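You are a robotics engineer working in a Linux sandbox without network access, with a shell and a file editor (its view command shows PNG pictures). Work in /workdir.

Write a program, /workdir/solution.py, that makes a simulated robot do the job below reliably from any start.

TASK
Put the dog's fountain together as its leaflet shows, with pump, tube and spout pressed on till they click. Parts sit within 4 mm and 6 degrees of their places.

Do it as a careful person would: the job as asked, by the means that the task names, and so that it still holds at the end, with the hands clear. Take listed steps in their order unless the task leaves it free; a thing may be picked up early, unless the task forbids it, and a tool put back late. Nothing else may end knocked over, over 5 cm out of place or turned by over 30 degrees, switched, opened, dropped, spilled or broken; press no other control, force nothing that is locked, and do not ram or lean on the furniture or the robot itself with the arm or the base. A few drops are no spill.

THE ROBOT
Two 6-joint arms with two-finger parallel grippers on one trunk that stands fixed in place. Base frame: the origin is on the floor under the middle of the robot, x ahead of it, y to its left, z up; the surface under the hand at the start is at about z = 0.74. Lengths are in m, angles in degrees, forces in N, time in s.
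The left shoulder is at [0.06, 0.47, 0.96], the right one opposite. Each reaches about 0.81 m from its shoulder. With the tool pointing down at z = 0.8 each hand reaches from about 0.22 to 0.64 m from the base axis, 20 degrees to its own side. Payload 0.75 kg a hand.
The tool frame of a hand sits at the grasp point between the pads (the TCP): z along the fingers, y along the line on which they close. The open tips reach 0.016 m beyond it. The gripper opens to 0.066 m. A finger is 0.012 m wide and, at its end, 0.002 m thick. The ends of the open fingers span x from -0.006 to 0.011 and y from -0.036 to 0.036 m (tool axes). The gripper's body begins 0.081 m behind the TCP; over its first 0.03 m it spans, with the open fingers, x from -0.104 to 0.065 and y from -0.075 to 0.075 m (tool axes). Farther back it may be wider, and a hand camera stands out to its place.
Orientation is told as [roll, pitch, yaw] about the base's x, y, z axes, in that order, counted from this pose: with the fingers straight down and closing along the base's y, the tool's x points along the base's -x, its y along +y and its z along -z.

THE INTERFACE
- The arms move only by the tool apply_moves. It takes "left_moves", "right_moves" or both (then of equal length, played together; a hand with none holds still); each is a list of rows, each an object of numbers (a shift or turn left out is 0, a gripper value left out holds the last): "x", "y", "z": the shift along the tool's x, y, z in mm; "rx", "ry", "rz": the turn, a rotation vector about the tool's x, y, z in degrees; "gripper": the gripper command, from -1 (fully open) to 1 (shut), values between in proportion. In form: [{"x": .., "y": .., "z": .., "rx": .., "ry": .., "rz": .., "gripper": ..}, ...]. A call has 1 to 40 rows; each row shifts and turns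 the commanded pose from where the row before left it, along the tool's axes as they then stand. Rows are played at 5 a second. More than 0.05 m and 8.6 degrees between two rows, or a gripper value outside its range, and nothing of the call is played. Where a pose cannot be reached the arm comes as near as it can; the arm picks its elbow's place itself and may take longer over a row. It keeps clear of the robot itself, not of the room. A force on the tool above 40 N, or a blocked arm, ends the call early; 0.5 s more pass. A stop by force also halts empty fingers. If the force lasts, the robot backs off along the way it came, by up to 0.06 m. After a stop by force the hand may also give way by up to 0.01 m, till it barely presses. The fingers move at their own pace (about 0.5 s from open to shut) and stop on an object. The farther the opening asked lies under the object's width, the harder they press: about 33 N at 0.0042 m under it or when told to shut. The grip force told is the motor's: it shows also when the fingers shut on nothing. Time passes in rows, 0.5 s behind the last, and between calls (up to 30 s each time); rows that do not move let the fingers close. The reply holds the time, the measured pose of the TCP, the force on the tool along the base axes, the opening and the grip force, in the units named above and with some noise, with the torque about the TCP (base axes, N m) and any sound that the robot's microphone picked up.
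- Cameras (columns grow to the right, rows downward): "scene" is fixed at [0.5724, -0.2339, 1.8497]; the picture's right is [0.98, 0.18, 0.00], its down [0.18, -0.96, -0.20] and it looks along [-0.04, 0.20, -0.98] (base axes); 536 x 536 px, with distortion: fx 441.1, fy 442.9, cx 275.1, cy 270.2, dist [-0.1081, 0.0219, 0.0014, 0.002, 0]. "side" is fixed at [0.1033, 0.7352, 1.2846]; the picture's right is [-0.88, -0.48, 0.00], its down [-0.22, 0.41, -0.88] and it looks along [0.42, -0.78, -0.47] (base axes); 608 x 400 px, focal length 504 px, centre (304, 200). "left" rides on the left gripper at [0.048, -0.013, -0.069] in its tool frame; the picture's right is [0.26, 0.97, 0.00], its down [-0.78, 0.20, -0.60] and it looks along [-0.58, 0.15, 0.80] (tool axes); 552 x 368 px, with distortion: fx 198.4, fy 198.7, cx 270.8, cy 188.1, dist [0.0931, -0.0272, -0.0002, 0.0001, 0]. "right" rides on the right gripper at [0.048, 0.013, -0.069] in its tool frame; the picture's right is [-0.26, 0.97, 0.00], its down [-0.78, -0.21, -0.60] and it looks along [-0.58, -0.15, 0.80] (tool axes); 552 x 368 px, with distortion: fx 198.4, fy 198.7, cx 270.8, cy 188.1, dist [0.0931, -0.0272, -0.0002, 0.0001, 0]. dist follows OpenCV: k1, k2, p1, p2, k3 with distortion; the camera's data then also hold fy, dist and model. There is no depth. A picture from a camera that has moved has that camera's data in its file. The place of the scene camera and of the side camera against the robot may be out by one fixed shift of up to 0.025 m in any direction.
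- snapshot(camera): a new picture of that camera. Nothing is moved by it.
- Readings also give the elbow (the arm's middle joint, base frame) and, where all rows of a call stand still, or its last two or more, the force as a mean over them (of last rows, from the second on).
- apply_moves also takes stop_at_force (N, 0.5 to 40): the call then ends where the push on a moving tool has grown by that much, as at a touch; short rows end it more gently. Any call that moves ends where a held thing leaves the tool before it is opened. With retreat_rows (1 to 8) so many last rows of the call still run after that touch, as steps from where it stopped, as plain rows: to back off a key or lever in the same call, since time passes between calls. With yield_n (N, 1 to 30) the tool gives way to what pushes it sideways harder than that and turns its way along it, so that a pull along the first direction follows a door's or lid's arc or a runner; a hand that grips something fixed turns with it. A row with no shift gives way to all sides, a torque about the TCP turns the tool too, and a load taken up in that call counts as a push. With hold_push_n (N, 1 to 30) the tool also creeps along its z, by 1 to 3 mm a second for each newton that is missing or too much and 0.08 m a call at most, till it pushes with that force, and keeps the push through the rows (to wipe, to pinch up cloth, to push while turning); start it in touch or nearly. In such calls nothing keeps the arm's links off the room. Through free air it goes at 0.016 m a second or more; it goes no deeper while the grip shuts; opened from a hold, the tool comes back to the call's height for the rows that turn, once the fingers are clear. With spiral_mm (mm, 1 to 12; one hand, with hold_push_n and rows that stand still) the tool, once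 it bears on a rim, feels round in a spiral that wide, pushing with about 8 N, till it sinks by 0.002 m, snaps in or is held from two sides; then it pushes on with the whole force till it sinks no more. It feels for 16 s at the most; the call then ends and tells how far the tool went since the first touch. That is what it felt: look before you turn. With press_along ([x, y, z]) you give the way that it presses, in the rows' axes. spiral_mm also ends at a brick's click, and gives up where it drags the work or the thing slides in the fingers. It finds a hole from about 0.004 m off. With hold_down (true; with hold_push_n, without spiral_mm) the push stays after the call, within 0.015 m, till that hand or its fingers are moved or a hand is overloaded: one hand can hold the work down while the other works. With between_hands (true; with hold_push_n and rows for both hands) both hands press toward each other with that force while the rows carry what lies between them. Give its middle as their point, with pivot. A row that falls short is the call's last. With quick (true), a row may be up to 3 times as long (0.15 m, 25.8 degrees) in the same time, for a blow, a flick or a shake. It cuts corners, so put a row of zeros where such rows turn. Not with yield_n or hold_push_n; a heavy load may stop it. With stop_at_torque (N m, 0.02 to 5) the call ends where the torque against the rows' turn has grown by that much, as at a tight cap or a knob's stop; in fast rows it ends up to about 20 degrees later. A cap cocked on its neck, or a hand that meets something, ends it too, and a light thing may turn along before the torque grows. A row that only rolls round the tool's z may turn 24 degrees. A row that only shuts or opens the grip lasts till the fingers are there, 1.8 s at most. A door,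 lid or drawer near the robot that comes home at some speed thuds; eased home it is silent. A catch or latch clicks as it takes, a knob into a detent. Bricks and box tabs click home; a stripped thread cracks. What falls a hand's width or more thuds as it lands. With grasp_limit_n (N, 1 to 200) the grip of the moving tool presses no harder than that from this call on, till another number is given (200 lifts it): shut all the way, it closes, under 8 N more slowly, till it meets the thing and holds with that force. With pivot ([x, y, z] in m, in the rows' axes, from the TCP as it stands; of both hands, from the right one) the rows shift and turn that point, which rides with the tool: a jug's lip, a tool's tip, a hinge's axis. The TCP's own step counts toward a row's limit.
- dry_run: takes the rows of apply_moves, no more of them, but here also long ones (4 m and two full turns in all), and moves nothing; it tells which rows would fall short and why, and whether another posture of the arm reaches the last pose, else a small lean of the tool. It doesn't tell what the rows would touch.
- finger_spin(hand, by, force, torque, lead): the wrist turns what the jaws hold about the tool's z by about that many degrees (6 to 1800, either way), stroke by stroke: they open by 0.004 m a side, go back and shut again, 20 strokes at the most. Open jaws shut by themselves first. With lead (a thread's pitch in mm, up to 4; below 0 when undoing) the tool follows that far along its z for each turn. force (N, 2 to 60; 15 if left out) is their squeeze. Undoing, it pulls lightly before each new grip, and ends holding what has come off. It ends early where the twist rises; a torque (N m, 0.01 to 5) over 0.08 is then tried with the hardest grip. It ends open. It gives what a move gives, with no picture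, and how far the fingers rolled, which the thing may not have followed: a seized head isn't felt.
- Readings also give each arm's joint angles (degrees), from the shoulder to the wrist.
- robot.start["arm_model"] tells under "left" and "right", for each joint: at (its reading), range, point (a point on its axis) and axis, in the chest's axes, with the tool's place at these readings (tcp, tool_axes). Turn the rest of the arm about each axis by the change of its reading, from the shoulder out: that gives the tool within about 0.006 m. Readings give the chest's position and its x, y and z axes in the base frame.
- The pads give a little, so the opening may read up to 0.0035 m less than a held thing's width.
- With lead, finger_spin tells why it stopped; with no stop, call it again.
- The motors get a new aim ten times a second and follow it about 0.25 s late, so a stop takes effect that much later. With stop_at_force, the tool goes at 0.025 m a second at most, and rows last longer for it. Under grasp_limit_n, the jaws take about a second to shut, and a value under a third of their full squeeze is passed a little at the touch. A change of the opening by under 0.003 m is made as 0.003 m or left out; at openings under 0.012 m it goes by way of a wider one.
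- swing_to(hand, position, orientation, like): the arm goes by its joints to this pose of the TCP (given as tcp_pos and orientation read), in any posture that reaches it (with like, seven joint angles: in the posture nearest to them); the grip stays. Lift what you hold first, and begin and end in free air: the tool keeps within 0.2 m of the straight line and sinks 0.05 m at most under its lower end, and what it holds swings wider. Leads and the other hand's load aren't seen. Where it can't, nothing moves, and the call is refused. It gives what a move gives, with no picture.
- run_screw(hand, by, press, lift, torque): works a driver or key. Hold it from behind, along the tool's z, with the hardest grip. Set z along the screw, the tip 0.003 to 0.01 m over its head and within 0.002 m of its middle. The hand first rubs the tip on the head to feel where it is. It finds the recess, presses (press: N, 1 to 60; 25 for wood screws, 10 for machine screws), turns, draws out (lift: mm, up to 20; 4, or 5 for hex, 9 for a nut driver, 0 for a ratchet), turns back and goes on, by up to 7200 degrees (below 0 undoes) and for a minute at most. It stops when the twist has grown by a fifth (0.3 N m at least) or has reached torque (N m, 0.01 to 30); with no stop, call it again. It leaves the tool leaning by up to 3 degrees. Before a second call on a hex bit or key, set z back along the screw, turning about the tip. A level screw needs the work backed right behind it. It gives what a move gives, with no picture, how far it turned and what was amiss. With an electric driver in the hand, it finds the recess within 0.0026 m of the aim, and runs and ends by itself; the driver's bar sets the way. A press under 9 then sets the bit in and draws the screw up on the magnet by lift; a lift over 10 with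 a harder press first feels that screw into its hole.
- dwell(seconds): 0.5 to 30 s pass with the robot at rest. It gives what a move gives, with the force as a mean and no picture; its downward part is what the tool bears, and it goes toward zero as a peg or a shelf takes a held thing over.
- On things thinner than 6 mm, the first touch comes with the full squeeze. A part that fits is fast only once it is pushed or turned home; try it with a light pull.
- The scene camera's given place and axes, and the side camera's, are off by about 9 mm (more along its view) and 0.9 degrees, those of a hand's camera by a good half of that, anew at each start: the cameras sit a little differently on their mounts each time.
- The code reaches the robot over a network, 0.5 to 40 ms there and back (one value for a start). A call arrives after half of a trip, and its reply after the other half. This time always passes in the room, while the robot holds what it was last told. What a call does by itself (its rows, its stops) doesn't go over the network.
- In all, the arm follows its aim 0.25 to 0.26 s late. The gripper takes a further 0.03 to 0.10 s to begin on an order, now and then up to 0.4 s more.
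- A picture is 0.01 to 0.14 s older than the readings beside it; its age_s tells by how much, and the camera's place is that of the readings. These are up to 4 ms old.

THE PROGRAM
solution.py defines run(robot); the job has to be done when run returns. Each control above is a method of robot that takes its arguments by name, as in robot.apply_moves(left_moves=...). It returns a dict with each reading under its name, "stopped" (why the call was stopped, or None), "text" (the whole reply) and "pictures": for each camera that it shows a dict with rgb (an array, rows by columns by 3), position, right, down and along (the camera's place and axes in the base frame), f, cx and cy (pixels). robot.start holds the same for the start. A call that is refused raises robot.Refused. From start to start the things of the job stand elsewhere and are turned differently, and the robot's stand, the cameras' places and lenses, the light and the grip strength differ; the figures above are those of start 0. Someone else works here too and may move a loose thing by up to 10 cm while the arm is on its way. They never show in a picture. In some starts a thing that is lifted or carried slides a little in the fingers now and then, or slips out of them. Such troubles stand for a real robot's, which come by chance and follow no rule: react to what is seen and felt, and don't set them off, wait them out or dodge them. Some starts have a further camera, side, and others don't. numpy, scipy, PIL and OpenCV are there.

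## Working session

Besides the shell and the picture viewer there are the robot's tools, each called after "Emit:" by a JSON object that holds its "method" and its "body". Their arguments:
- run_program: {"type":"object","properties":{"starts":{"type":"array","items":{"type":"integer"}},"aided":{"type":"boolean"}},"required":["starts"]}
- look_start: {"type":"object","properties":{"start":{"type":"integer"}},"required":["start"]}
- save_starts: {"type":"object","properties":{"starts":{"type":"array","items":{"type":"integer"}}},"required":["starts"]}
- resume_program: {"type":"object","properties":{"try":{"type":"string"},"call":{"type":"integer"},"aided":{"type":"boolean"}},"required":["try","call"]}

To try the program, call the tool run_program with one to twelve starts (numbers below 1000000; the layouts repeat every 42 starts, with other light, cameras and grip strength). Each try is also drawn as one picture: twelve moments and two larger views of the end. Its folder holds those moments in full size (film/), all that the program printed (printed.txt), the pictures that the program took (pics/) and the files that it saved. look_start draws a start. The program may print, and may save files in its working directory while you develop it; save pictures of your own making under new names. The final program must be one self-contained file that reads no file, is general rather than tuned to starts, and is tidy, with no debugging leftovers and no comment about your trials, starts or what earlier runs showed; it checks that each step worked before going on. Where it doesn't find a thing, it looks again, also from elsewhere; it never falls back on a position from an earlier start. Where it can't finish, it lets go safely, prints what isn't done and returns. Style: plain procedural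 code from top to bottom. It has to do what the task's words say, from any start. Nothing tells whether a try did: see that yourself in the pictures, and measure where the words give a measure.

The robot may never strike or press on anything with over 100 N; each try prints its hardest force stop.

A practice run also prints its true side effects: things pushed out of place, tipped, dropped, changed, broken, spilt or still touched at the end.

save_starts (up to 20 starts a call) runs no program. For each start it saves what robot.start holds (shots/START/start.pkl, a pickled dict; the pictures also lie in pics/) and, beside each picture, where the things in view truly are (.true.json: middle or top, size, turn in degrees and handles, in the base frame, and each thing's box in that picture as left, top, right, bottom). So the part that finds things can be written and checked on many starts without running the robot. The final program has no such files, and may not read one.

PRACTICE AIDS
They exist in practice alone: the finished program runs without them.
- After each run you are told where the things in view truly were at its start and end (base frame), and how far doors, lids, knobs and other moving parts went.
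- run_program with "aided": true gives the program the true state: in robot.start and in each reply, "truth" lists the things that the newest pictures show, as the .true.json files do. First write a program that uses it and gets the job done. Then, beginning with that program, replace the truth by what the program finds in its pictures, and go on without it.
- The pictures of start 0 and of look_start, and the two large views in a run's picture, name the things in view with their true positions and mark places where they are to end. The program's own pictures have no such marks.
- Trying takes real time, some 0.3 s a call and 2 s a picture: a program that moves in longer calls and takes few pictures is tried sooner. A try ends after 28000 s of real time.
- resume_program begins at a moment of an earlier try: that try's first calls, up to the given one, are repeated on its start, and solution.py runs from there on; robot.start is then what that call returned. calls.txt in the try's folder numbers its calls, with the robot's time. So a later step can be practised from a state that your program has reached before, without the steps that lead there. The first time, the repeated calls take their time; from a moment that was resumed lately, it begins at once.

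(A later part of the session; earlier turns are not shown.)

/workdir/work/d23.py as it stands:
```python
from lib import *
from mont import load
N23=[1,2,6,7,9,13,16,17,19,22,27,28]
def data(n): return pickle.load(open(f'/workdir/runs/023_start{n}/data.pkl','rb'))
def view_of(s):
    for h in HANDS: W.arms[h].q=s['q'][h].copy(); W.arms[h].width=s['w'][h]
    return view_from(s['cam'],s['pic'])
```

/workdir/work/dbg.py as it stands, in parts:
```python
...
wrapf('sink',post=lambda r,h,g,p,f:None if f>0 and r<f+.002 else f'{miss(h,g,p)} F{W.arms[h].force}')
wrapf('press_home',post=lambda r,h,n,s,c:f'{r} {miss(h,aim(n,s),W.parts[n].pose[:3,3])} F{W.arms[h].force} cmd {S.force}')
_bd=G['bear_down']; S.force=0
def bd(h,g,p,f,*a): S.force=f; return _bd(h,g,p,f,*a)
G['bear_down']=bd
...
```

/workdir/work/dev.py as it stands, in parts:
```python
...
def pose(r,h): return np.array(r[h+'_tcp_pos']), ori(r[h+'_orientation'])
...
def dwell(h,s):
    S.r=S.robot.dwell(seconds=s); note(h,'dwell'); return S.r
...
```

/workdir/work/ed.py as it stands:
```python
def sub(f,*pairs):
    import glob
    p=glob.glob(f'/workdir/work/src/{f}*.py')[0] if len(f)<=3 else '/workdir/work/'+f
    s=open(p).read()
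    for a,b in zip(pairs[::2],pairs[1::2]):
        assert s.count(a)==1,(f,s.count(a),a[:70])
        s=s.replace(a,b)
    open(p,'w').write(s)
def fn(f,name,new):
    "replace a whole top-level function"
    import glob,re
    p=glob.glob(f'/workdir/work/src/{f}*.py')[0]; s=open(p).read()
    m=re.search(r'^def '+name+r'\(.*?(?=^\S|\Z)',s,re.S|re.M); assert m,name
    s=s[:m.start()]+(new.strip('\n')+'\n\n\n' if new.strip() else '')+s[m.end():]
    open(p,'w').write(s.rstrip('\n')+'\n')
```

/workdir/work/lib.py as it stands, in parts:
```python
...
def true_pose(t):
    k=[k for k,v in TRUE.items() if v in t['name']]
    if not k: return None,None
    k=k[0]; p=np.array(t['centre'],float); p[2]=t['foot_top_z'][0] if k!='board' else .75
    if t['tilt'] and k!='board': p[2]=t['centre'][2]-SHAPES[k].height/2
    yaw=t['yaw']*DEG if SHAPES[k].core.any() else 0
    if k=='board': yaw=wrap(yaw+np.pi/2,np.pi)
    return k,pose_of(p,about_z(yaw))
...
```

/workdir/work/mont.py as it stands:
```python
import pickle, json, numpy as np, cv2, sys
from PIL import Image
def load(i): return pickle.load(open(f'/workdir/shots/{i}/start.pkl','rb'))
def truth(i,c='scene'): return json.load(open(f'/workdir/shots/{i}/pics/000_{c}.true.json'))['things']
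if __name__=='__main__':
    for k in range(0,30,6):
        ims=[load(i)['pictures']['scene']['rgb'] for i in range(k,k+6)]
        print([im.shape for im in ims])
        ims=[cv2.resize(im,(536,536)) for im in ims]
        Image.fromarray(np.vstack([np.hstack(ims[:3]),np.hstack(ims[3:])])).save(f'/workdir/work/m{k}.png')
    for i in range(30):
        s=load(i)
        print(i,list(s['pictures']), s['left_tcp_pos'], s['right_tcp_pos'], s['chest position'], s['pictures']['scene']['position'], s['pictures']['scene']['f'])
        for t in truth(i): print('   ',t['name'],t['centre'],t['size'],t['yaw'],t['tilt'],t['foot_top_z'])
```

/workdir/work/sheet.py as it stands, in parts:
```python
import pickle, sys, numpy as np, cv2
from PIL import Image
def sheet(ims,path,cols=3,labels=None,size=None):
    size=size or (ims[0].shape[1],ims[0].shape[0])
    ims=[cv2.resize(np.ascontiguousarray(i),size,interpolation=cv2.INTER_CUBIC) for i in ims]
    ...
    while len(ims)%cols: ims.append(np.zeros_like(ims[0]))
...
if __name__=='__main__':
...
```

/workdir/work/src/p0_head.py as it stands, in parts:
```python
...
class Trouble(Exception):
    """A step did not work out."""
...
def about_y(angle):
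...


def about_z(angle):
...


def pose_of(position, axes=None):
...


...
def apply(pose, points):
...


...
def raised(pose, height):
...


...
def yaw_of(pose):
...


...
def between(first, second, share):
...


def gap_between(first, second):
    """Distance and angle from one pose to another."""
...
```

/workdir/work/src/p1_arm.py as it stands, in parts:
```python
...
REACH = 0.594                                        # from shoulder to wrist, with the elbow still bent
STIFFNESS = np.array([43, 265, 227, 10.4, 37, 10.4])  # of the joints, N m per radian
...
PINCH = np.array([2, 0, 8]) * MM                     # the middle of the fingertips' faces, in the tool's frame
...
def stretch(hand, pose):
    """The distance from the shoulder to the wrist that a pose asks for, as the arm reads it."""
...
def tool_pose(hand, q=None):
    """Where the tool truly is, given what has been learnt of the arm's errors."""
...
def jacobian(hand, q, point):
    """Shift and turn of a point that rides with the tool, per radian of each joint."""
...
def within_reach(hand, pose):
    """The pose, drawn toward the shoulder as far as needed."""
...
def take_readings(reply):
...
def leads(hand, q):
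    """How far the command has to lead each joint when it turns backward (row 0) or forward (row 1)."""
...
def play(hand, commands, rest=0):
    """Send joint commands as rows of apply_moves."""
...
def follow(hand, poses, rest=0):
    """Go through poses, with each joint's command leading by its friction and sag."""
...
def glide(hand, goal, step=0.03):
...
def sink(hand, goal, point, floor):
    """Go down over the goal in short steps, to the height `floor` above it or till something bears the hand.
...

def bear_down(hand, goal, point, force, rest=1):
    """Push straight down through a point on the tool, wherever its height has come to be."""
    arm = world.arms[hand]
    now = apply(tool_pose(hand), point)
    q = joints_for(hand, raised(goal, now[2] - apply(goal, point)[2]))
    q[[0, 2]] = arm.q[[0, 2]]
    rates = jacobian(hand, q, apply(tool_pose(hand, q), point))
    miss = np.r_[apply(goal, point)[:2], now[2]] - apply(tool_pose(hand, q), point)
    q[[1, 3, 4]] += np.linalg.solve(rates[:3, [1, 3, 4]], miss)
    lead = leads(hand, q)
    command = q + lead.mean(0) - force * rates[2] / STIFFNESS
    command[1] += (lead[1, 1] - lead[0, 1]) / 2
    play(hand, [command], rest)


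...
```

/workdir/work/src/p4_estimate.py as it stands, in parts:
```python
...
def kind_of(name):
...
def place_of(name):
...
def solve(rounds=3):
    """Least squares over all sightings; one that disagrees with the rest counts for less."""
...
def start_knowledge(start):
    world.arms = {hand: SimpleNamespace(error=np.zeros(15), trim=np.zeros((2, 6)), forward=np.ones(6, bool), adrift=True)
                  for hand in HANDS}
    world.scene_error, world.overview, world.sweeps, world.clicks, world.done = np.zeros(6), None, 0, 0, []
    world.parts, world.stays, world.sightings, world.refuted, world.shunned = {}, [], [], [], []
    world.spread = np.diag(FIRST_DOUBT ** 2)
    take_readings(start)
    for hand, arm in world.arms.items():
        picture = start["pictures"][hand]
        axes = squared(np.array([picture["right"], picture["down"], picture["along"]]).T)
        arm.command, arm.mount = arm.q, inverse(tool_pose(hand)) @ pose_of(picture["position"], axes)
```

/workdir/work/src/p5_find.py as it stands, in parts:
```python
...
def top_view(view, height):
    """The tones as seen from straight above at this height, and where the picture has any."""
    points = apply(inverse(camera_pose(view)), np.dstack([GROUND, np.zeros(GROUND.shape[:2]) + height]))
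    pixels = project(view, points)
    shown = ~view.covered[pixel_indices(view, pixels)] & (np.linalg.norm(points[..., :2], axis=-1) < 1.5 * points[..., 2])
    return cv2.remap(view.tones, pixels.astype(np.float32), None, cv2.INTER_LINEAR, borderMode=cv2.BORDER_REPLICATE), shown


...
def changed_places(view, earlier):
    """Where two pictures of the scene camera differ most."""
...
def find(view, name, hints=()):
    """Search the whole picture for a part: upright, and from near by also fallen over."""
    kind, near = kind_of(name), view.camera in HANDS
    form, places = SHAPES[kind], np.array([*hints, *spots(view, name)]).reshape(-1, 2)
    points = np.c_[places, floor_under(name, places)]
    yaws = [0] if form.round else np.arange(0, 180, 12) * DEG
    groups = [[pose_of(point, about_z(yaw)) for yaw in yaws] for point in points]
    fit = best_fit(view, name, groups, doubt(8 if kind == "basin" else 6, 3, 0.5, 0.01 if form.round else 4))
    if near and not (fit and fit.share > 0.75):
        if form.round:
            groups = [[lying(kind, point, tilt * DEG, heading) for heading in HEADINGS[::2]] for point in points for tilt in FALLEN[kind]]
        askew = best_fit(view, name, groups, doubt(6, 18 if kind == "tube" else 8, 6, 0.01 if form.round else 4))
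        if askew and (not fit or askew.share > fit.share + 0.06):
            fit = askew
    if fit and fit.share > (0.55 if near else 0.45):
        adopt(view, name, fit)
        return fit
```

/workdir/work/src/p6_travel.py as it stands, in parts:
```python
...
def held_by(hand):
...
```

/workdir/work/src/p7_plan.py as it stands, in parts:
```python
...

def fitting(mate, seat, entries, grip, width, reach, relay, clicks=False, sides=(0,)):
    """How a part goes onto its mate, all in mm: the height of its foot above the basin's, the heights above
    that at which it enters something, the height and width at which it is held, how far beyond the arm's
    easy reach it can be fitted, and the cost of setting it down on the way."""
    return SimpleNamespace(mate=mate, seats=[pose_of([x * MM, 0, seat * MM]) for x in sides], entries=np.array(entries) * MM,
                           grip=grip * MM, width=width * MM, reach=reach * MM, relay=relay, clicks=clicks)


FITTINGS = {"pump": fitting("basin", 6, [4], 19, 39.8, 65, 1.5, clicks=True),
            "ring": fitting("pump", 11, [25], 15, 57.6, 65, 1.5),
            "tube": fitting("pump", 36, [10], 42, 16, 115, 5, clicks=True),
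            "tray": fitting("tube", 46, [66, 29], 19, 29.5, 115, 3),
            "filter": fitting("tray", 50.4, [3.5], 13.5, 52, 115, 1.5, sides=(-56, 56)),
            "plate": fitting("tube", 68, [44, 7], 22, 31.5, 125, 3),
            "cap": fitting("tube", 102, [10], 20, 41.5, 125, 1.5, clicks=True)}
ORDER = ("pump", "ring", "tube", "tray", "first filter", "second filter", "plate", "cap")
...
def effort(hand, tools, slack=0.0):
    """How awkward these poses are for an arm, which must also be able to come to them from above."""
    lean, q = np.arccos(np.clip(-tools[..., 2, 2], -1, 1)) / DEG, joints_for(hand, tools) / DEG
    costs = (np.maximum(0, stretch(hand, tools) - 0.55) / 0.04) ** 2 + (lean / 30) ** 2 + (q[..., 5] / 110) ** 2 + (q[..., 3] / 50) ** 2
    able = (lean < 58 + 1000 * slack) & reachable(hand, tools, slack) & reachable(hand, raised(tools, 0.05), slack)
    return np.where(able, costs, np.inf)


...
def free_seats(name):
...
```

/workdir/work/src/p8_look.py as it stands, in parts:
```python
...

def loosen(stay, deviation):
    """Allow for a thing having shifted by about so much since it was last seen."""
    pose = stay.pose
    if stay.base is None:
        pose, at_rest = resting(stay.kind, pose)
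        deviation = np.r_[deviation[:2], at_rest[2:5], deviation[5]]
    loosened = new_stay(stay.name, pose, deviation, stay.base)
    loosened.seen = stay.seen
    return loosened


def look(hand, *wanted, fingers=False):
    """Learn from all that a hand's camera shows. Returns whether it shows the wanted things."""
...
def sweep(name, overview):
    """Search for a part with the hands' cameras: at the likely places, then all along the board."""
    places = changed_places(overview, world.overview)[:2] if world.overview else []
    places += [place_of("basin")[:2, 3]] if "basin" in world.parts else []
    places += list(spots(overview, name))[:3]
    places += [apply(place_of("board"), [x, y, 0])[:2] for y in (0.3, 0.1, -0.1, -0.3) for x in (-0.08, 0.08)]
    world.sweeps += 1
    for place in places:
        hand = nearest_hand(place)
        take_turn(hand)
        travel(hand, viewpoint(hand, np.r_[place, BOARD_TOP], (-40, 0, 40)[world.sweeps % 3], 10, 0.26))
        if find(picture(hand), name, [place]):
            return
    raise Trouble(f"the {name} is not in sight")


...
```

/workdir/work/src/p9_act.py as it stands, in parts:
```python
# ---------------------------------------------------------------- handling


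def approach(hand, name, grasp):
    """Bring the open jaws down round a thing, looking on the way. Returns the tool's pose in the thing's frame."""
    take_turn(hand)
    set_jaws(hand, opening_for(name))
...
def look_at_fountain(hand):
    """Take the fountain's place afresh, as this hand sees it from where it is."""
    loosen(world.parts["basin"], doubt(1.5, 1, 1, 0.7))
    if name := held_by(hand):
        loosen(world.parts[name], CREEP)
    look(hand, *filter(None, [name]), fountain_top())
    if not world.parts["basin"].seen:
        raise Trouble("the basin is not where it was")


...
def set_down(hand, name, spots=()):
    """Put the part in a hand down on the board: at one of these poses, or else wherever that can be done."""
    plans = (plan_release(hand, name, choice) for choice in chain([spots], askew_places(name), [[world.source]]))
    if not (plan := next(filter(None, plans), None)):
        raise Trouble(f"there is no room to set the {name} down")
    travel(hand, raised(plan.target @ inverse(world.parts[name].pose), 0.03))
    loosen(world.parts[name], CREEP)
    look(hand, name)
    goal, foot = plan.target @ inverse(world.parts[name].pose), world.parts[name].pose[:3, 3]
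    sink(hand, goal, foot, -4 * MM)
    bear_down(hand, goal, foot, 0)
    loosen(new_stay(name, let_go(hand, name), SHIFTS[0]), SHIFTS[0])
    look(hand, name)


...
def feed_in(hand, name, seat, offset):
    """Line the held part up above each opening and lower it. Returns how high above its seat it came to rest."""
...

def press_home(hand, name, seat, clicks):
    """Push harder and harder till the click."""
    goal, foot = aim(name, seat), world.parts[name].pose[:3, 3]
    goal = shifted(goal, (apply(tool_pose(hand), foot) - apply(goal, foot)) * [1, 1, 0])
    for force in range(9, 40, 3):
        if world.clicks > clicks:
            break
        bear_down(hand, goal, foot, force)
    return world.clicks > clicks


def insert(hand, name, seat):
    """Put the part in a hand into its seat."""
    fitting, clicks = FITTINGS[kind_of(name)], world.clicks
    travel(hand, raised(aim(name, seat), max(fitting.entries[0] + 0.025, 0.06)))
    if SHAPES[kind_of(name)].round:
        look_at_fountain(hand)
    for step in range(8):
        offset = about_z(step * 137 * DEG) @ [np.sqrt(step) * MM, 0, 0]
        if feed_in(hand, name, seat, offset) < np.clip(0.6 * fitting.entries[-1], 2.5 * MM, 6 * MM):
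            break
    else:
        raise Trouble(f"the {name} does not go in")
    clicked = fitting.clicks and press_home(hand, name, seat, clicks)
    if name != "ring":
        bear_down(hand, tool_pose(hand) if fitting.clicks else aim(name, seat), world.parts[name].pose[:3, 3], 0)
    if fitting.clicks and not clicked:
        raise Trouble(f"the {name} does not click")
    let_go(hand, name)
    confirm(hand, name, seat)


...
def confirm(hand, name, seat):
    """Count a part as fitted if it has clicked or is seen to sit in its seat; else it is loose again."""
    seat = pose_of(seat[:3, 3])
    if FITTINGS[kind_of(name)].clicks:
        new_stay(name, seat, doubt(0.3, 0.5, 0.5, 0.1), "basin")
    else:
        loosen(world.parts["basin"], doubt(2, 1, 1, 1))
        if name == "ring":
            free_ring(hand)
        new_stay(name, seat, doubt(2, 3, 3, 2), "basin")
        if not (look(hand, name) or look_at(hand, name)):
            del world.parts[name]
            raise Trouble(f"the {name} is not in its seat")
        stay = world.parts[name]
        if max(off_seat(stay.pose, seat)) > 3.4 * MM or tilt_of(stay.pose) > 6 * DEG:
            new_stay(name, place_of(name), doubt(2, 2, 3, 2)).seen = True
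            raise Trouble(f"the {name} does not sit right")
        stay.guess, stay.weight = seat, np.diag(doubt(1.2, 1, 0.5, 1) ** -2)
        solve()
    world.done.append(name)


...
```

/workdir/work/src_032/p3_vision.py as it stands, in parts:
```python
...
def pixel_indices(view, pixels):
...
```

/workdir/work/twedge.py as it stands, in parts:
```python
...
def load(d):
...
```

View /workdir/work/a.png

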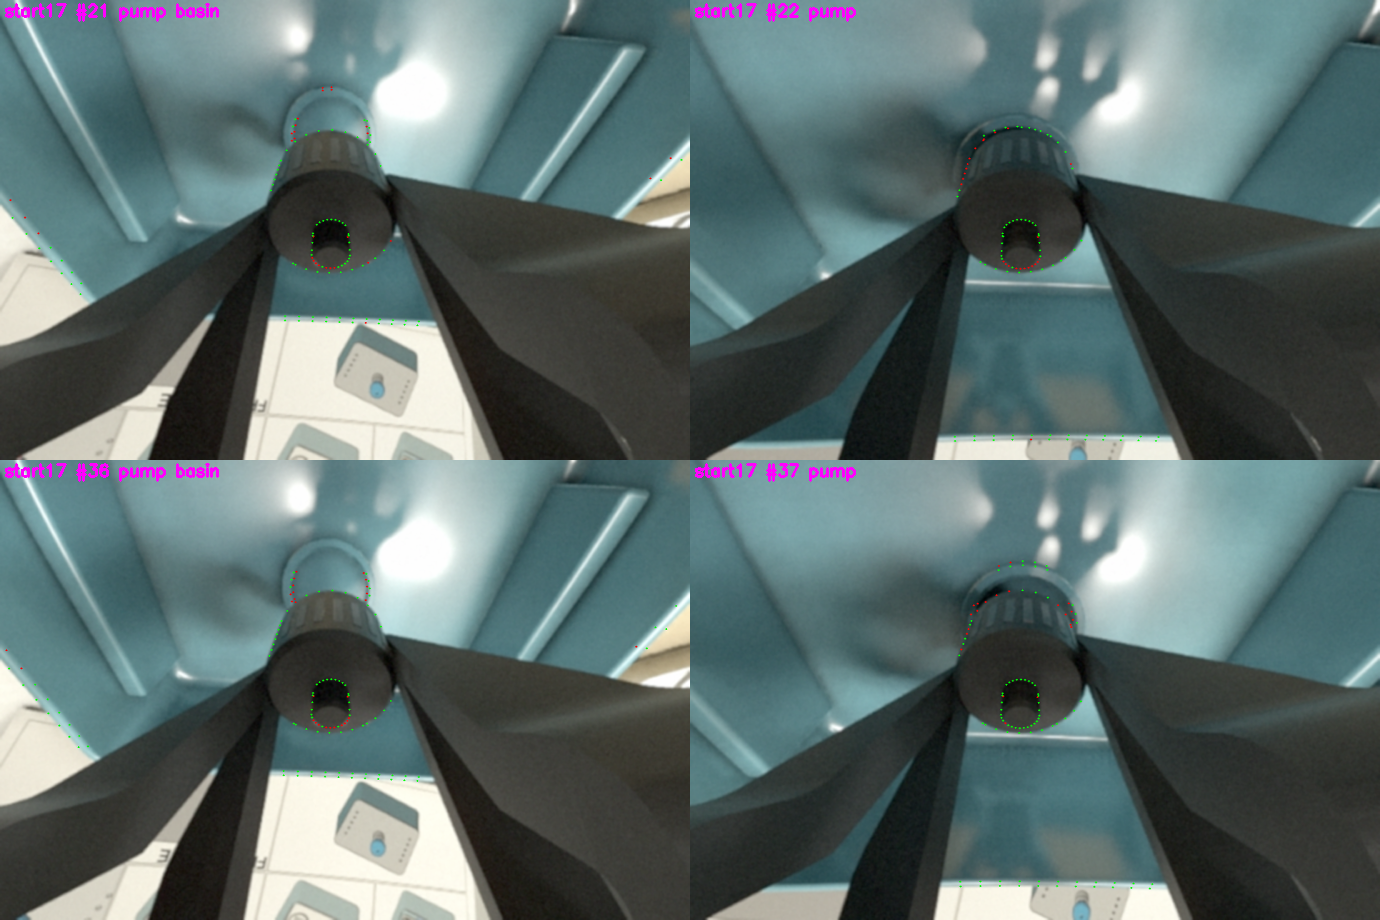

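```bash
cd /workdir/work; export OMP_NUM_THREADS=1 OPENBLAS_NUM_THREADS=1; python3 relerr.py 032,033,038 v | cut -c1-200
```

```text
032_start10  pul[-0.9 -0.2 0.1] ril[-0.7 0.6 -0.1] tul[-1.2 0.8 -0.5] trl[-0.1 0.0 -0.3] fil[0.0 0.0 0.7] sel[1.0 -0.4 0.5] plr[-0.9 0.9 0.5] car[-0.5 -0.2 1.2]
032_start12  pul[-1.2 0.3 -0.5] ril[-0.9 0.3 0.2] tul[-2.0 0.9 -1.1] trl[1.3 -0.8 3.0] fil[0.5 -0.4 0.7] sel[0.7 0.4 0.7] plr[0.2 0.3 0.2] car[-1.6 -1.1 2.1]
032_start13  pul[-0.7 1.5 -0.1] ril[-0.3 0.1 0.3] tul[-0.5 -0.6 1.0] trl[0.4 0.4 -0.4] fil[-0.7 0.0 -0.5] sel[-0.2 0.3 -0.0] plr[0.6 0.5 -1.5] car[1.2 0.9 -0.9]
032_start14  pur[-0.8 -0.5 -0.4] rir[-0.4 0.7 0.5] tur[0.8 0.6 -0.5] trl[0.4 -1.2 -1.3] fil[0.6 -1.7 0.1] sel[0.1 -0.5 0.1] plr[0.1 1.1 0.0] car[-1.0 -0.5 -0.3]
032_start15  pul[-0.4 -0.6 -0.1] ril[-0.9 0.4 0.1] tul[-0.4 -0.1 0.4] trl[-0.5 -1.0 -0.8] fil[-0.1 -0.7 0.3] sel[-0.2 0.3 -0.6]
032_start16  pul[-0.1 0.4 0.3] ril[0.4 0.3 -0.0] tul[-0.2 -0.3 -0.5] trl[0.1 0.5 -0.3] fil[0.7 -0.0 0.7] sel[0.7 -0.2 0.7] plr[-0.0 0.9 -0.3] car[-0.1 0.7 0.4]
032_start22  pur[-0.5 -0.9 -0.3] rir[-0.5 -0.7 0.4] tur[-0.4 0.2 0.5] trl[-0.3 0.0 -0.2] fil[1.6 0.6 6.1]
032_start4  pur[0.0 -0.6 -0.3] rir[-0.0 0.1 -0.1] tur[-0.3 -0.2 -0.3] trl[-0.3 0.2 -0.6] fil[1.0 -0.8 0.3] sel[-0.2 -0.5 0.1] plr[0.1 0.5 0.1] car[-0.4 -0.9 0.2]
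032_start6  pur[0.1 -0.2 0.3] rir[1.4 0.5 3.6] tur[-0.1 -0.2 -0.1] trr[1.0 0.2 -0.1] fir[1.4 0.4 7.0] ser[0.7 0.9 1.1] plr[0.3 1.4 -0.2] car[0.4 0.4 -0.2]
032_start9  pur[-0.2 -0.5 -0.1] rir[-0.4 -0.4 -0.1] tur[0.5 0.1 0.9] trl[-0.3 -0.7 -2.3] fil[0.5 -0.4 -0.1] sel[-0.8 -0.4 -0.1] plr[1.0 0.2 -0.6] car[0.5 1.2 -0.2]
033_start15  pul[-0.4 -0.5 -0.3] ril[-0.2 0.3 0.6] tul[-0.7 -0.2 0.1] trl[1.0 -0.1 -0.9] fil[1.3 -0.8 1.2] sel[0.5 0.2 0.3] plr[0.3 1.3 -1.0] car[0.4 1.2 0.3]
033_start17  pur[2.0 -0.5 1.1] rir[0.8 0.3 0.7]
033_start18  pur[0.5 -0.5 0.5] rir[0.9 0.4 1.3]
033_start19  pur[-0.7 -0.6 -0.1] rir[-0.9 -0.8 0.1] tur[0.0 -0.7 -1.4] trl[-0.3 -0.3 -0.4] fil[0.0 0.6 0.1] ser[0.2 0.5 0.3] plr[0.2 -0.8 -0.1] cal[0.0 -0.3 0.8]
033_start2  pur[-1.1 -0.2 -2.1] rir[-1.0 0.0 -1.0] tur[-0.6 0.3 -0.3] trr[0.5 -0.5 -1.9] fir[0.2 -0.7 -1.1] ser[-0.5 0.3 -0.2] plr[-0.3 0.3 -0.1] car[-0.8 0.4 -0.9]
033_start22  pur[-0.9 -0.2 -0.6] rir[-0.2 0.0 0.5] tur[1.2 -0.2 0.5] trl[2.0 -0.0 -0.2] fil[1.1 0.2 0.5] sel[0.4 0.1 0.9] plr[0.3 1.2 -0.1] car[0.2 0.0 -0.6]
033_start6  pur[0.0 -0.8 0.7] rir[-0.3 -0.4 0.5] tur[1.3 0.5 0.4] trr[1.0 0.5 0.0] fir[1.2 0.6 0.5] ser[2.1 1.0 -28.9] plr[1.4 0.4 -0.4] car[2.3 1.0 1.7]
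033_start7  pur[-0.8 0.6 0.2] rir[-0.3 -0.1 -0.6] tur[0.6 0.3 0.3] trl[0.3 0.3 -1.5] fil[-0.3 -0.6 -0.2] sel[1.1 -0.4 0.4] plr[0.6 0.9 -0.4] car[-0.7 0.3 -0.5]
038_start17  pur[4.5 1.5 1.3] rir[0.5 -0.4 0.7] tur[0.6 0.1 0.0]
038_start18  pur[0.7 -0.7 -0.8] rir[1.7 0.1 2.0] tur[0.6 0.3 0.5] trl[0.2 0.5 -0.7] fil[0.6 -0.7 0.2] sel[-0.5 0.7 -0.4] plr[-0.5 0.8 -0.0] car[-0.1 0.5 0.5]
038_start20  pul[-0.0 0.1 -1.4] ril[-0.8 -0.0 -1.1] tul[-1.6 0.2 -1.0] trl[-0.1 0.2 -0.7] fil[0.7 0.4 0.3] sel[1.4 0.3 0.8] plr[0.2 0.4 -1.2] car[-0.2 0.4 -1.3]
038_start21  pur[0.2 -0.3 0.9] rir[0.0 0.2 0.3] tur[0.8 0.1 -0.5] trl[-0.5 -0.1 -0.4] fil[0.5 0.4 0.8] sel[-0.3 0.7 0.7] plr[0.2 0.8 -1.6] car[-0.0 0.1 -0.7]
038_start23  pul[-0.2 -0.3 -0.4] ril[2.0 -1.0 3.2] tul[0.6 -0.1 0.0] trl[-0.5 -0.5 -1.5] fil[0.2 0.2 -0.2] sel[-0.0 -0.2 0.3] plr[0.4 0.7 -0.4] car[1.8 0.3 0.6]
038_start24  pur[1.3 0.5 0.9] rir[0.1 1.0 1.0] tur[0.2 0.9 0.2] trl[-0.3 -0.7 -0.9] fil[-0.4 -1.2 -0.8] sel[0.9 -0.0 0.3] plr[1.3 0.8 -1.3] car[1.6 1.0 -0.8]
038_start25  pur[-2.5 0.4 -1.1] rir[0.0 -0.2 0.4] tur[-0.1 0.4 -1.0] trl[-0.5 0.9 -0.1] fil[0.8 0.9 0.7] sel[0.4 -1.0 0.9] plr[-0.1 -0.2 -0.2] car[1.2 -0.0 1.1]
038_start26  pur[-0.0 -0.7 0.4] rir[-2.0 -0.5 -1.3] tur[0.1 0.5 -0.0] trl[0.0 1.1 0.7] fil[-0.9 -0.7 0.9] sel[-0.2 0.2 -0.0] plr[-0.4 0.6 0.5] car[-0.5 -0.1 0.0]
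pump 26 mean [-0.1 -0.1 -0.1] sd [1.2 0.6 0.8] max 4.8
ring 26 mean [-0.1  0.   0.5] sd [0.9 0.5 1.1] max 2.2
tube 24 mean [-0.   0.1 -0.1] sd [0.8 0.4 0.6] max 2.2
tray 23 mean [ 0.2 -0.  -0.5] sd [0.7 0.6 1. ] max 2.0
filter 45 mean [ 0.4 -0.1 -0.1] sd [0.7 0.6 4.6] max 2.3
plate 21 mean [ 0.2  0.6 -0.4] sd [0.6 0.5 0.6] max 1.6
cap 21 mean [0.2 0.3 0.1] sd [1.  0.6 0.9] max 2.5
```

```bash
cd /workdir/work; export OMP_NUM_THREADS=1 OPENBLAS_NUM_THREADS=1; cat > t.py <<'E'
from lib import *
for run,idx in (('038_start17',(14,15,16,18,19,20,21,22,23,29,30,31,33,34,35,36,37)),('038_start25',range(12,20))):
  D=pickle.load(open(f'/workdir/runs/{run}/data.pkl','rb'))
  for i in idx:
    d=D[i]
    if 'places' not in d: continue
    s=f"{i} {d['cam'][0]} {d['tag']:11}"
    for n in ('basin','pump'):
        T=[t for t in d['truth'] if true_pose(t)[0]==n]
        if T: s+=f" {n} {(apply(d['places'][n],[0,0,SHAPES[n].height/2])-T[0]['centre'])*1000}"
    for f in d['fits']:
        if f[0]=='basin': s+=f"  fit {((d['eye']@f[1])[:3,3]-d['places']['basin'][:3,3])*1000} {f[2]:.2f}/{f[3]:.0f}/{f[4]:.0f}"
    print(s)
E
python3 t.py
```

```text
14 r basin       basin [-3.4  0.7  0.6] pump [-2.3 -0.3 -0. ]  fit [ 0.1 -0.4  0.5] 0.76/65/2
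15 r basin       basin [-3.2  0.7  0.6] pump [-2.2 -0.2 -0. ]  fit [ 0.4 -0.7  0.3] 0.73/58/2
16 r basin       basin [-4.7 -0.9  0.5] pump [-3.7 -0.4 -0. ]  fit [-0.1 -0.3  0.4] 0.76/70/1
18 r pump        basin [-4.3 -0.9  0.5] pump [-4.3 -0.7 -0.1]
19 r pump        basin [-4.2 -1.   0.5] pump [-4.3 -0.8 -0.1]
20 r pump        basin [-4.1 -0.6  0.4] pump [-6.2 -0.5 -1.1]  fit [-0.5  0.6  0.2] 0.79/48/2
21 r pump basin  basin [-3.9 -0.5  0.6] pump [-6.2 -0.7  1.7]  fit [-0.   0.1  0.6] 0.70/42/1
22 r pump        basin [-3.6 -0.4  0.7] pump [-8.2 -1.7  1.5]  fit [ 0.9 -0.3  0.6] 0.75/32/12
23 r pump        basin [-3.6 -0.5  0.7] pump [-8.4 -2.   1.6]  fit [ 0.2 -0.3  0.2] 0.63/28/1
29 r pump        basin [-4.6 -0.5  0.7] pump [-8.8 -1.1  1. ]  fit [ 0.2  0.4 -0.1] 0.62/25/0
30 r pump        basin [-4.5 -0.5  0.7] pump [-8.8 -1.4 -1.5]
31 r pump        basin [-4.6 -0.6  0.6] pump [-8.5 -2.1 -0. ]  fit [-0.1 -0.4 -0.5] 0.86/42/1
33 r pump        basin [-4.6 -0.6  0.6] pump [-8.5 -2.1 -0. ]  fit [-0.1 -0.3 -0.5] 0.84/42/1
34 r pump        basin [-4.6 -0.6  0.6] pump [-8.5 -2.  -0. ]  fit [ 0.3 -0.4 -0.1] 0.87/28/1
35 r pump        basin [-4.7 -0.6  0.5] pump [-9.9 -1.3 -0.7]  fit [-0.4 -0.6 -0.4] 0.88/49/1
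36 r pump basin  basin [-5.8 -0.6  0.5] pump [-7.3 -1.7  1.4]  fit [-0.1  0.1  0.5] 0.71/45/3
37 r pump        basin [-6.2 -0.8  0.6] pump [-7.4 -2.   0.9]  fit [-0.6 -0.6  0.8] 0.75/32/3
12 r basin       basin [ 0.6 -5.3  0.4] pump [ 2.1 -4.4  0.1]  fit [ 0.2 -0.1 -0.6] 0.76/70/1
13 r basin       basin [ -0.8 -10.6   0.5] pump [ 2.6 -8.3  0.1]  fit [ 0.5  0.3 -0.8] 0.79/83/4
15 r pump        basin [ -0.9 -10.5   0.5] pump [ 2.8 -8.1  0.2]
16 r pump        basin [ -0.8 -10.5   0.5] pump [ 2.8 -7.9  0.2]
17 r pump        basin [ -0.9 -10.5   0.5] pump [ 3.3 -7.7 -0.2]
18 r pump basin  basin [ -0.9 -10.5   0.5] pump [  1.5 -10.1  -0.7]  fit [-0.  0.  0.] 0.67/78/1
19 r pump        basin [ -0.9 -10.5   0.5] pump [  1.6 -10.1  -1.1]  fit [0.2 0.3 0. ] 0.64/31/0
```

```bash
cd /workdir; grep -H -E "left the tool.* (0\.0|0\.000[0-9]) |slipped|thud" runs/0[23][0-9]*/log.txt | grep -v "^runs/03[4-7]" | cut -c6-190 | head -30; ls runs | tail -3; sed -n 1,200p work/tfall.py | tail -22; cat work/tplan.py | head -50
```

```text
024_start10/log.txt: 119 >> While fitting the ring: the ring has slipped out of the fingers.
024_start5/log.txt: 161 >> While fitting the tube: the tube has slipped out of the fingers.
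025_start5/log.txt: 119 >> While fitting the ring: the ring has slipped out of the fingers.
025_start5/log.txt: 140 >> While fitting the ring: the ring has slipped out of the fingers.
025_start5/log.txt: 164 >> While fitting the ring: the ring has slipped out of the fingers.
025_start5/log.txt: 185 >> While fitting the ring: the ring has slipped out of the fingers.
025_start5/log.txt: 204 >> While fitting the ring: the ring has slipped out of the fingers.
025_start5/log.txt: 229 >> While fitting the ring: the ring has slipped out of the fingers.
025_start5/log.txt: 252 >> While fitting the ring: the ring has slipped out of the fingers.
029_start11/log.txt:  66 ** heard: thud
029_start11/log.txt:  71 >> While fitting the pump: the pump has slipped out of the fingers.
030_start3/log.txt:  82 >> While fitting the ring: the ring has slipped out of the fingers.
031_start0/log.txt: 235     !! stopped in row 4 (left hand): the held thing left the tool; the comman w 0.0 0.0347 t=302.2  T[606. 207. 762.] t0
032_start15/log.txt: 433 ** heard: thud, thud
032_start22/log.txt: 101     !! stopped in row 5 (right hand): the held thing left the tool; the comma w 0.066 0.0 t=192.6  T[462. -40. 770.] t0
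032_start22/log.txt: 456   !! stopped in row 18 (left hand): the held thing left the tool; the comma w 0.0 0.0658 t=581.1 
032_start22/log.txt: 456   ** heard: thud
032_start6/log.txt: 577   !! stopped in row 11 (right hand): the held thing left the tool; the comm w 0.0659 0.0 t=731.2 
032_start6/log.txt: 577   ** heard: thud
038_start17/log.txt: 375       !! stopped in row 2 (right hand): the held thing left the tool; the comma w 0.066 0.0 t=427.4  T[ 0.8 -5.3] z37 t8
038_start21/log.txt: 252     !! stopped in row 5 (left hand): the held thing left the tool; the comman w 0.0 0.0353 t=315.1  T[560. 306. 762.] t0
038_start24/log.txt: 467     !! stopped in row 7 (right hand): the held thing left the tool; the comma w 0.066 0.0 t=583.5  T[ 572. -316.  762.] t0
038_start24/log.txt: 467     ** heard: thud
038_start24
038_start25
038_start26
# offline: can a fallen part be planned back into its seat?
from tplan import *
rng=np.random.default_rng(int(sys.argv[3]) if len(sys.argv)>3 else 0)
name=sys.argv[1]; kind=kind_of(name)
for n,tilt in eval(sys.argv[2]):
    setup(n); X.txt=''
    for o in ORDER[:ORDER.index(name)]: do(o)
    src=place_of(name)[:3,3].copy(); B=place_of('basin'); base=dict(W.parts); done=list(W.done); bp=B.copy()
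    for trial in range(3):
        W.parts=dict(base); W.done=list(done); W.parts['basin'].pose=bp
        for _ in range(200):
            s=rng.uniform(0,1); p=src*(1-s)+s*B[:3,3]+np.r_[rng.normal(0,.025,2),0]; p[2]=floor_under(name,p[None,:2])[0]
            P=lying(kind,p,tilt*DEG,rng.uniform(0,6.28)); pts=apply(P,SHAPES[kind].hull*[1,1,.96]+[0,0,.0005])+[0,0,.002]
            if all(distance_to(kind_of(o),apply(inverse(place_of(o)),np.linspace(pts,pts.mean(0),4))).min()>0 for o in W.parts if o not in(name,'board')): break
        new_stay(name,P,doubt(1,1,1,1)); t0=time.time(); X.txt=f'{n} t{tilt} {cm(P)} {"IN" if over_basin(name) else ""}'; do(name); print(X.txt,f'{time.time()-t0:.0f}s',flush=True)
# offline: runs the real fetch() with the robot's actions replaced by teleports
from d23 import *
import lib
from mont import truth
G=lib.__dict__
def setup(n):
    s=load(n); start_knowledge(s); k2=0
    T=[true_pose(t) for t in truth(n)]
    v=view_from('scene',s['pictures']['scene']); find_board(v)
    for k,P in T:
        if k and k!='board':
            if k=='filter': k=('first filter','second filter')[k2]; k2+=1
            new_stay(k,P,doubt(1,1,1,1))
    missing=[p for p in PARTS if p not in W.parts]
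    for m in missing: new_stay(m,pose_of([.34,{'ring':-.2,'cap':-.28,'tube':-.12,'pump':.1}.get(m,.2),.75]),doubt(1,1,1,1))
    new_stay('peg',place_of('tube'),doubt(1,1,1,1))
    return missing
def lean_of(g): return np.arctan2(-g[2,0],-g[2,2])/DEG
X=SimpleNamespace(txt='')
def cm(P): return (P[:2,3]*100).round().astype(int).tolist()
def shift(p): X.txt+=f" >{p.hand[0]}{cm(p.target)}r{gap_between(p.target,place_of('basin'))[1]/DEG:.0f}"; W.parts['basin'].pose=p.target
def pick(h,n,g): X.got=(h,n,g)
def down(h,n,s): X.txt+=f' REL:{n[:2]}{h[0]}{lean_of(X.got[2]):.0f}{cm(s[0])}t{tilt_of(s[0])/DEG:.0f}'; W.parts[n].pose=s[0]; X.got=None
G.update(shift_basin=shift,pick_up=pick,set_down=down,take_turn=lambda h:0,travel=lambda *a:0,look_at_fountain=lambda h:0)
def do(name):
    for i in range(10):
        X.got=None
        try: fetch(name)
        except Trouble: break
        if X.got:
            p=plan_fitting(name,place_of(name)); X.txt+=f' {name[:2]}:{p.hand[0]}{lean_of(p.grasp):.0f}/{p.cost:.0f}'
            new_stay(name,inverse(place_of("basin"))@p.target,doubt(1,1,1,1),"basin"); W.done.append(name); return True
    X.txt+=f' {name[:2]}:FAIL'; new_stay(name,FITTINGS[kind_of(name)].seats[0],doubt(1,1,1,1),'basin'); W.done.append(name)
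if __name__=='__main__':
  for n in eval(sys.argv[1]):
    t0=time.time(); m=setup(n); X.txt=f'{n}{"?" if m else ""} B{cm(place_of("basin"))}'
    for name in ORDER: do(name)
    print(X.txt,f'{time.time()-t0:.0f}s',flush=True)
```

```bash
cd /workdir/work; cp -r src src_038; cat > e.py <<'E'
from ed import *
fn('p1','bear_down','''
def bear_down(hand, q, point, force):
    """Push straight down through a point on the tool, with the joints holding these angles."""
    lead = leads(hand, q)
    command = q + lead.mean(0) - force * jacobian(hand, world.arms[hand].q, apply(tool_pose(hand), point))[2] / STIFFNESS
    command[1] += (lead[1, 1] - lead[0, 1]) / 2
    play(hand, [command], rest=1)


def relax(hand):
    """Take the load off what the hand touches."""
    bear_down(hand, world.arms[hand].q, PINCH, 0)
''')
fn('p9','press_home','''
def press_home(hand, name, seat, clicks):
    """Push harder and harder till the click. The wrist leans against any drift to the side."""
    q, start, foot = world.arms[hand].q.copy(), tool_pose(hand), world.parts[name].pose[:3, 3]
    middle = apply(between(start, aim(name, seat), 0.5), PINCH)
    for force in range(9, 40, 3):
        now = apply(tool_pose(hand), PINCH)
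        drift = now - middle
        if world.clicks > clicks or np.hypot(*drift[:2]) > 4.5 * MM or drift[2] < -8 * MM or gap_between(start, tool_pose(hand))[1] > 7 * DEG:
            break
        q[[3, 4]] -= 0.5 * np.linalg.solve(jacobian(hand, q, now)[:2, [3, 4]], drift[:2])
        bear_down(hand, q, foot, force)
    return world.clicks > clicks
''')
sub('p9','''    for step in range(8):
        offset = about_z(step * 137 * DEG) @ [np.sqrt(step) * MM, 0, 0]
        if feed_in(hand, name, seat, offset) < np.clip(0.6 * fitting.entries[-1], 2.5 * MM, 6 * MM):
            break
    else:
        raise Trouble(f"the {name} does not go in")
''','''    if not any(feed_in(hand, name, seat, about_z(yaw_of(tool_pose(hand))) @ offset) < fitting.home for offset in GROPING):
        raise Trouble(f"the {name} does not go in")
''',
'''        bear_down(hand, tool_pose(hand) if fitting.clicks else aim(name, seat), world.parts[name].pose[:3, 3], 0)
''','''        relax(hand)
''',
'''    sink(hand, goal, foot, -4 * MM)
    bear_down(hand, goal, foot, 0)
''','''    glide(hand, raised(goal, 0.018), 0.01)
    sink(hand, goal, foot, -4 * MM)
    relax(hand)
''',
'''# ---------------------------------------------------------------- handling

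''','''# ---------------------------------------------------------------- handling

# Where to try for an opening that was missed. Pictures leave most doubt along the tool's x.
GROPING = np.array([(0, 0, 0), (-2, 0, 0), (2, 0, 0), (0.5, 1.5, 0), (-0.5, -1.5, 0), (-4, 0, 0), (4, 0, 0), (-2, 1.7, 0), (2, -1.7, 0)]) * MM

''',
'''        if name := held_by(hand):
            set_down(hand, name)
''','''        if name := held_by(hand):
            look(hand, name)
            set_down(hand, name)
''')
sub('p7','''def fitting(mate, seat, entries, grip,''','''def fitting(mate, seat, entries, home, grip,''',
'''    that at which it enters something, the height and width at which it is held, how far beyond the arm's
    easy reach it can be fitted, and the cost of setting it down on the way."""''',
'''    that at which it enters something and under which it is in, the height and width at which it is held,
    how far beyond the arm's easy reach it can be fitted, and the cost of setting it down on the way."""''',
'grip=grip * MM, width','home=home * MM, grip=grip * MM, width',
'6, [4], 19','6, [4], 3.3, 19','11, [25], 15','11, [25], 6, 15','36, [10], 42','36, [10], 4.5, 42','[66, 29], 19','[66, 29], 6, 19','[3.5], 13.5','[3.5], 2.5, 13.5','[44, 7], 22','[44, 7], 4.5, 22','102, [10], 20','102, [10], 5, 20',
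'''    costs = (np.maximum(0, stretch(hand, tools) - 0.55) / 0.04) ** 2 + (lean / 30) ** 2 + (q[..., 5] / 110) ** 2 + (q[..., 3] / 50) ** 2
''','''    straightness = np.interp(stretch(hand, tools), [0.55, 0.562, 0.575, REACH], [0, 0.1, 0.45, 3])   # it makes the arm's aim unsteady
    costs = straightness + (lean / 30) ** 2 + (q[..., 5] / 110) ** 2 + (q[..., 3] / 50) ** 2
''')
sub('p5','''    groups = [[pose_of(point, about_z(yaw)) for yaw in yaws] for point in points]
''','''    groups = [[pose_of(point, about_z(yaw)) for yaw in yaws] for point in points]
    if near and name in ORDER and name not in world.done and FITTINGS[kind].mate in ("basin", *world.done):
        groups += [[place_of("basin") @ seat] for seat in free_seats(name)]
''')
sub('dbg.py',"def bd(h,g,p,f,*a): S.force=f; return _bd(h,g,p,f,*a)","def bd(h,g,p,f): S.force=f; return _bd(h,g,p,f)")
E
python3 e.py; grep -n "rest" src/p1_arm.py; export OMP_NUM_THREADS=1 OPENBLAS_NUM_THREADS=1; (python3 tplan.py "range(0,15)" > o1.txt &  python3 tplan.py "range(15,30)" > o2.txt; wait); cat o1.txt o2.txt | cut -c1-200
```

```text
118:def play(hand, commands, rest=0):
128:    rows = [dict(zip(("x", "y", "z", "rx", "ry", "rz"), step.tolist())) for step in steps] + [{}] * rest
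136:                nearest = np.argmin([np.abs(command - arm.q).sum() for command in commands])
137:                return play(hand, commands[nearest:], rest)
157:def follow(hand, poses, rest=0):
168:    play(hand, commands, rest)
183:    part; the shoulder does the height; waist and elbow rest."""
226:    Returns the height at which it came to rest."""
243:    play(hand, [command], rest=1)
0 B[56, -6] >r[50, -11]r0 pu:r15/1 ri:r5/3 tu:r5/0 >r[44, -2]r45 tr:l15/3 fi:l5/3 se:l30/8 pl:r10/5 ca:r15/1 11s
1 B[55, 2] >l[44, 0]r30 pu:l10/1 ri:r15/3 tu:r15/1 tr:l10/3 fi:l5/4 se:l15/6 pl:r15/6 ca:r15/1 8s
2 B[64, -20] >r[59, -22]r0 pu:r5/0 ri:r10/3 tu:r10/0 REL:trl25[44, -4]t0 tr:r5/2 fi:r30/7 REL:sel10[43, -1]t0 se:r5/4 pl:r5/4 ca:r10/0 12s
3 B[47, 9] pu:l5/0 REL:rir-0[39, -7]t0 ri:l20/5 tu:l5/0 >l[33, 10]r0 tr:l-0/1 fi:l-0/2 se:l-0/2 pl:r20/6 ca:l15/1 11s
4 B[56, -1] >r[48, -5]r15 REL:pul5[36, 6]t0 pu:r15/1 ri:r10/3 tu:r10/0 tr:l30/5 fi:l15/4 se:r30/8 pl:r10/5 ca:r15/1 14s
5 B[53, 6] >l[36, 3]r0 pu:l-0/0 ri:r10/3 tu:r10/0 tr:l-0/1 fi:l-0/2 se:l-0/3 pl:r5/5 ca:r10/0 8s
6 B[60, -22] pu:r10/0 ri:r10/3 tu:r10/0 tr:r35/6 fi:r10/4 se:r25/6 pl:r10/5 ca:r10/1 5s
7 B[51, -18] pu:r25/3 ri:r-0/3 tu:r-0/0 REL:sel-0[47, 23]t0 >r[43, 2]r45 tr:l5/2 fi:l-0/2 se:l20/5 pl:r15/6 ca:r20/1 12s
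8 B[55, -1] >l[52, 9]r15 pu:l10/1 ri:l10/4 tu:l25/2 >l[37, 3]r0 tr:l-0/1 fi:l-0/2 se:l5/3 pl:r5/5 ca:r10/0 9s
9 B[59, -7] >r[53, -11]r30 pu:r10/0 ri:r10/4 tu:r10/0 >r[42, -2]r15 tr:l15/3 fi:l10/4 se:l15/6 pl:r5/4 ca:r10/0 9s
10 B[52, -1] >l[47, 6]r15 pu:l10/0 ri:l5/3 tu:l25/2 >l[36, 3]r0 tr:l-0/1 fi:l-0/2 se:l5/3 pl:r5/4 ca:r10/0 10s
11 B[50, 2] >l[49, 8]r0 pu:l10/0 ri:l10/3 tu:l10/0 >l[33, 7]r0 tr:l-0/1 fi:l-0/2 se:l-0/2 pl:r10/5 ca:r15/1 10s
12 B[59, -4] >r[52, 8]r45 pu:l10/1 ri:l15/3 tu:l25/2 >l[41, 1]r15 tr:l5/2 fi:l-0/2 se:l15/4 pl:r10/5 ca:r15/1 8s
13 B[60, 5] >l[52, 10]r30 pu:l10/0 REL:rir10[33, 2]t0 ri:l10/3 tu:l20/1 >l[43, 1]r30 tr:l10/2 fi:l-0/2 se:l20/6 pl:r15/6 ca:r15/1 11s
14 B[52, -11] pu:r5/0 ri:r10/3 tu:r10/0 >r[37, -4]r15 tr:l10/3 fi:l5/3 se:r5/5 pl:r-0/3 ca:r-5/0 8s
15 B[55, 11] pu:l10/1 ri:l15/4 tu:l15/1 >l[40, 5]r45 tr:l-0/1 fi:l-0/2 se:l10/4 pl:r15/6 ca:r15/1 7s
16 B[54, 0] >l[46, 4]r0 pu:l10/0 ri:l10/3 tu:l10/1 >l[32, 7]r0 tr:l-0/1 fi:l-0/2 se:l-0/2 pl:r10/5 ca:r15/1 10s
17 B[56, -8] >r[52, -11]r0 pu:r5/0 ri:r10/3 tu:r10/0 >r[32, -3]r0 tr:l-0/1 fi:l-0/2 se:l15/4 pl:r-0/3 ca:r-5/0 9s
18 B[53, -2] >r[44, 1]r15 pu:l10/0 ri:r15/4 tu:r15/1 tr:l10/2 fi:l-0/2 se:l20/6 pl:r15/6 ca:r15/1 8s
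19 B[53, -6] >r[48, -6]r0 REL:pul15[39, 9]t0 REL:pur30[33, -22]t0 pu:r10/0 ri:r10/3 tu:r10/0 >r[47, 2]r15 tr:l15/3 fi:l5/3 se:l20/7 pl:r20/7 ca:l15/1 13s
20 B[58, 8] >l[56, 17]r15 pu:l10/1 ri:l10/3 tu:l20/1 >l[41, 4]r0 tr:l-0/1 fi:l-0/2 se:l10/4 pl:r15/6 ca:r15/1 9s
21 B[59, -8] >r[52, -12]r0 pu:r20/2 ri:r5/3 tu:r10/0 >r[39, 2]r15 tr:l-0/1 fi:l15/4 se:l15/4 pl:r10/5 ca:r10/0 8s
22 B[58, -20] pu:r10/0 ri:r10/3 tu:r10/0 >r[38, -3]r15 tr:l15/3 fi:l5/3 se:l15/5 pl:r-0/3 ca:r-0/0 7s
23 B[61, 4] >l[49, 6]r0 pu:l10/0 ri:l10/3 tu:l15/1 >l[35, 8]r0 tr:l-0/1 fi:l-0/2 se:l-0/2 pl:r15/6 ca:r20/2 9s
24 B[53, 0] >r[49, -6]r0 REL:pul-0[35, 4]t0 pu:r10/0 ri:r10/3 tu:r10/0 >r[43, 2]r45 tr:l10/3 fi:l-0/2 se:l20/5 pl:r15/6 ca:r15/1 13s
25 B[60, -8] >r[54, -14]r0 pu:r30/6 ri:r5/3 tu:r10/0 >r[39, 4]r45 tr:l-0/1 fi:l-0/2 se:l20/5 pl:r15/6 ca:r15/1 9s
26 B[55, -5] >r[51, -8]r15 pu:r30/6 ri:r20/5 tu:r10/0 >r[48, 0]r0 >r[37, 0]r15 tr:l-0/1 fi:l-0/2 se:l10/4 pl:r-0/4 ca:r5/0 9s
27 B[59, -10] >r[41, 0]r45 pu:l10/0 ri:r10/3 tu:r10/0 tr:l25/4 fi:l-0/2 se:l20/5 pl:r5/4 ca:r10/0 7s
28 B[56, -2] >r[51, -9]r0 pu:r20/2 ri:r10/3 tu:r10/1 >r[45, 1]r45 tr:l10/3 fi:l15/5 se:l15/5 pl:r15/6 ca:r20/1 9s
29 B[52, -6] >r[50, -8]r0 pu:r20/1 ri:r10/3 tu:r10/0 >r[42, 1]r30 tr:l5/2 fi:l5/3 se:l5/4 pl:r10/5 ca:r15/1 9s
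```

```bash
cd /workdir/work; cat > e.py <<'E'
from ed import *
sub('p5','''    shown = ~view.covered[pixel_indices(view, pixels)] & (np.linalg.norm(points[..., :2], axis=-1) < 1.5 * points[..., 2])
''','''    shown = ~view.covered[pixel_indices(view, pixels)] & (np.linalg.norm(points[..., :2], axis=-1) < 1.5 * points[..., 2])
    shown &= np.linalg.norm(points, axis=-1) < (0.38 if view.camera in HANDS else np.inf)
''')
sub('p8','''    places = changed_places(overview, world.overview)[:2] if world.overview else []
''','''    places = [world.lost_at[name]] if name in world.lost_at else []
    places += changed_places(overview, world.overview)[:2] if world.overview else []
''','''def loosen(stay, deviation):''','''def lose(name):
    world.lost_at[name] = place_of(name)[:2, 3]
    del world.parts[name]


def loosen(stay, deviation):''')
sub('p9','''            del world.parts[name]
            raise''','''            lose(name)
            raise''','''            del world.parts[name]
        if name''','''            lose(name)
        if name''')
sub('p4','world.refuted, world.shunned = {}, [], [], [], []','world.refuted, world.shunned, world.lost_at = {}, [], [], [], [], {}')
sub('p1','def follow(hand, poses, rest=0):','def follow(hand, poses):','''    play(hand, commands, rest)


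def straight''','''    play(hand, commands)


def straight''')
E
python3 e.py; cat > hook_drop.py <<'E'
# practice only: lets go of chosen parts on the way to the basin
_k=int(os.getcwd().split('start')[-1]); _rng=np.random.default_rng(_k+int(os.getcwd().split('/')[-1][:3])*1000)
_drops=set(eval(open('/workdir/work/drops.txt').read())(_k))
_ins=G['insert']
def ins(h,n,seat):
    if n in _drops:
        _drops.discard(n); u=_rng.uniform(-.1,1.15)
        goal=raised(aim(n,seat),max(FITTINGS[kind_of(n)].entries[0]+.025,.06)); now=tool_pose(h)
        if u>1: G['travel'](h,goal)
        elif u>0:
            mid=between(now,goal,u); G['travel'](h,within_reach(h,raised(mid,now[2,3]-mid[2,3])))
        if _rng.random()<.5 and n!='ring':
            G['glide'](h,tool_pose(h)@pose_of(0,about_y(-_rng.uniform(4,12)*DEG)))
        G['set_jaws'](h,OPEN); take_readings(W.robot.dwell(seconds=1.5)); G['set_jaws'](h,0,grasp_limit_n=200)
        out('>> DROP',n,f'u={u:.2f}',mm(place_of(n)[:3,3]),[(mm(t['centre']).tolist(),t['tilt']) for t in S.truth if true_pose(t)[0]==kind_of(n)])
        raise Trouble('dropped')
    return _ins(h,n,seat)
G['insert']=ins
E
cp hook_drop.py hook.py; echo "lambda k:[('tube','cap'),('pump','first filter'),('tube','second filter'),('ring','cap')][k%4]" > drops.txt
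```

```text
(no output)
```

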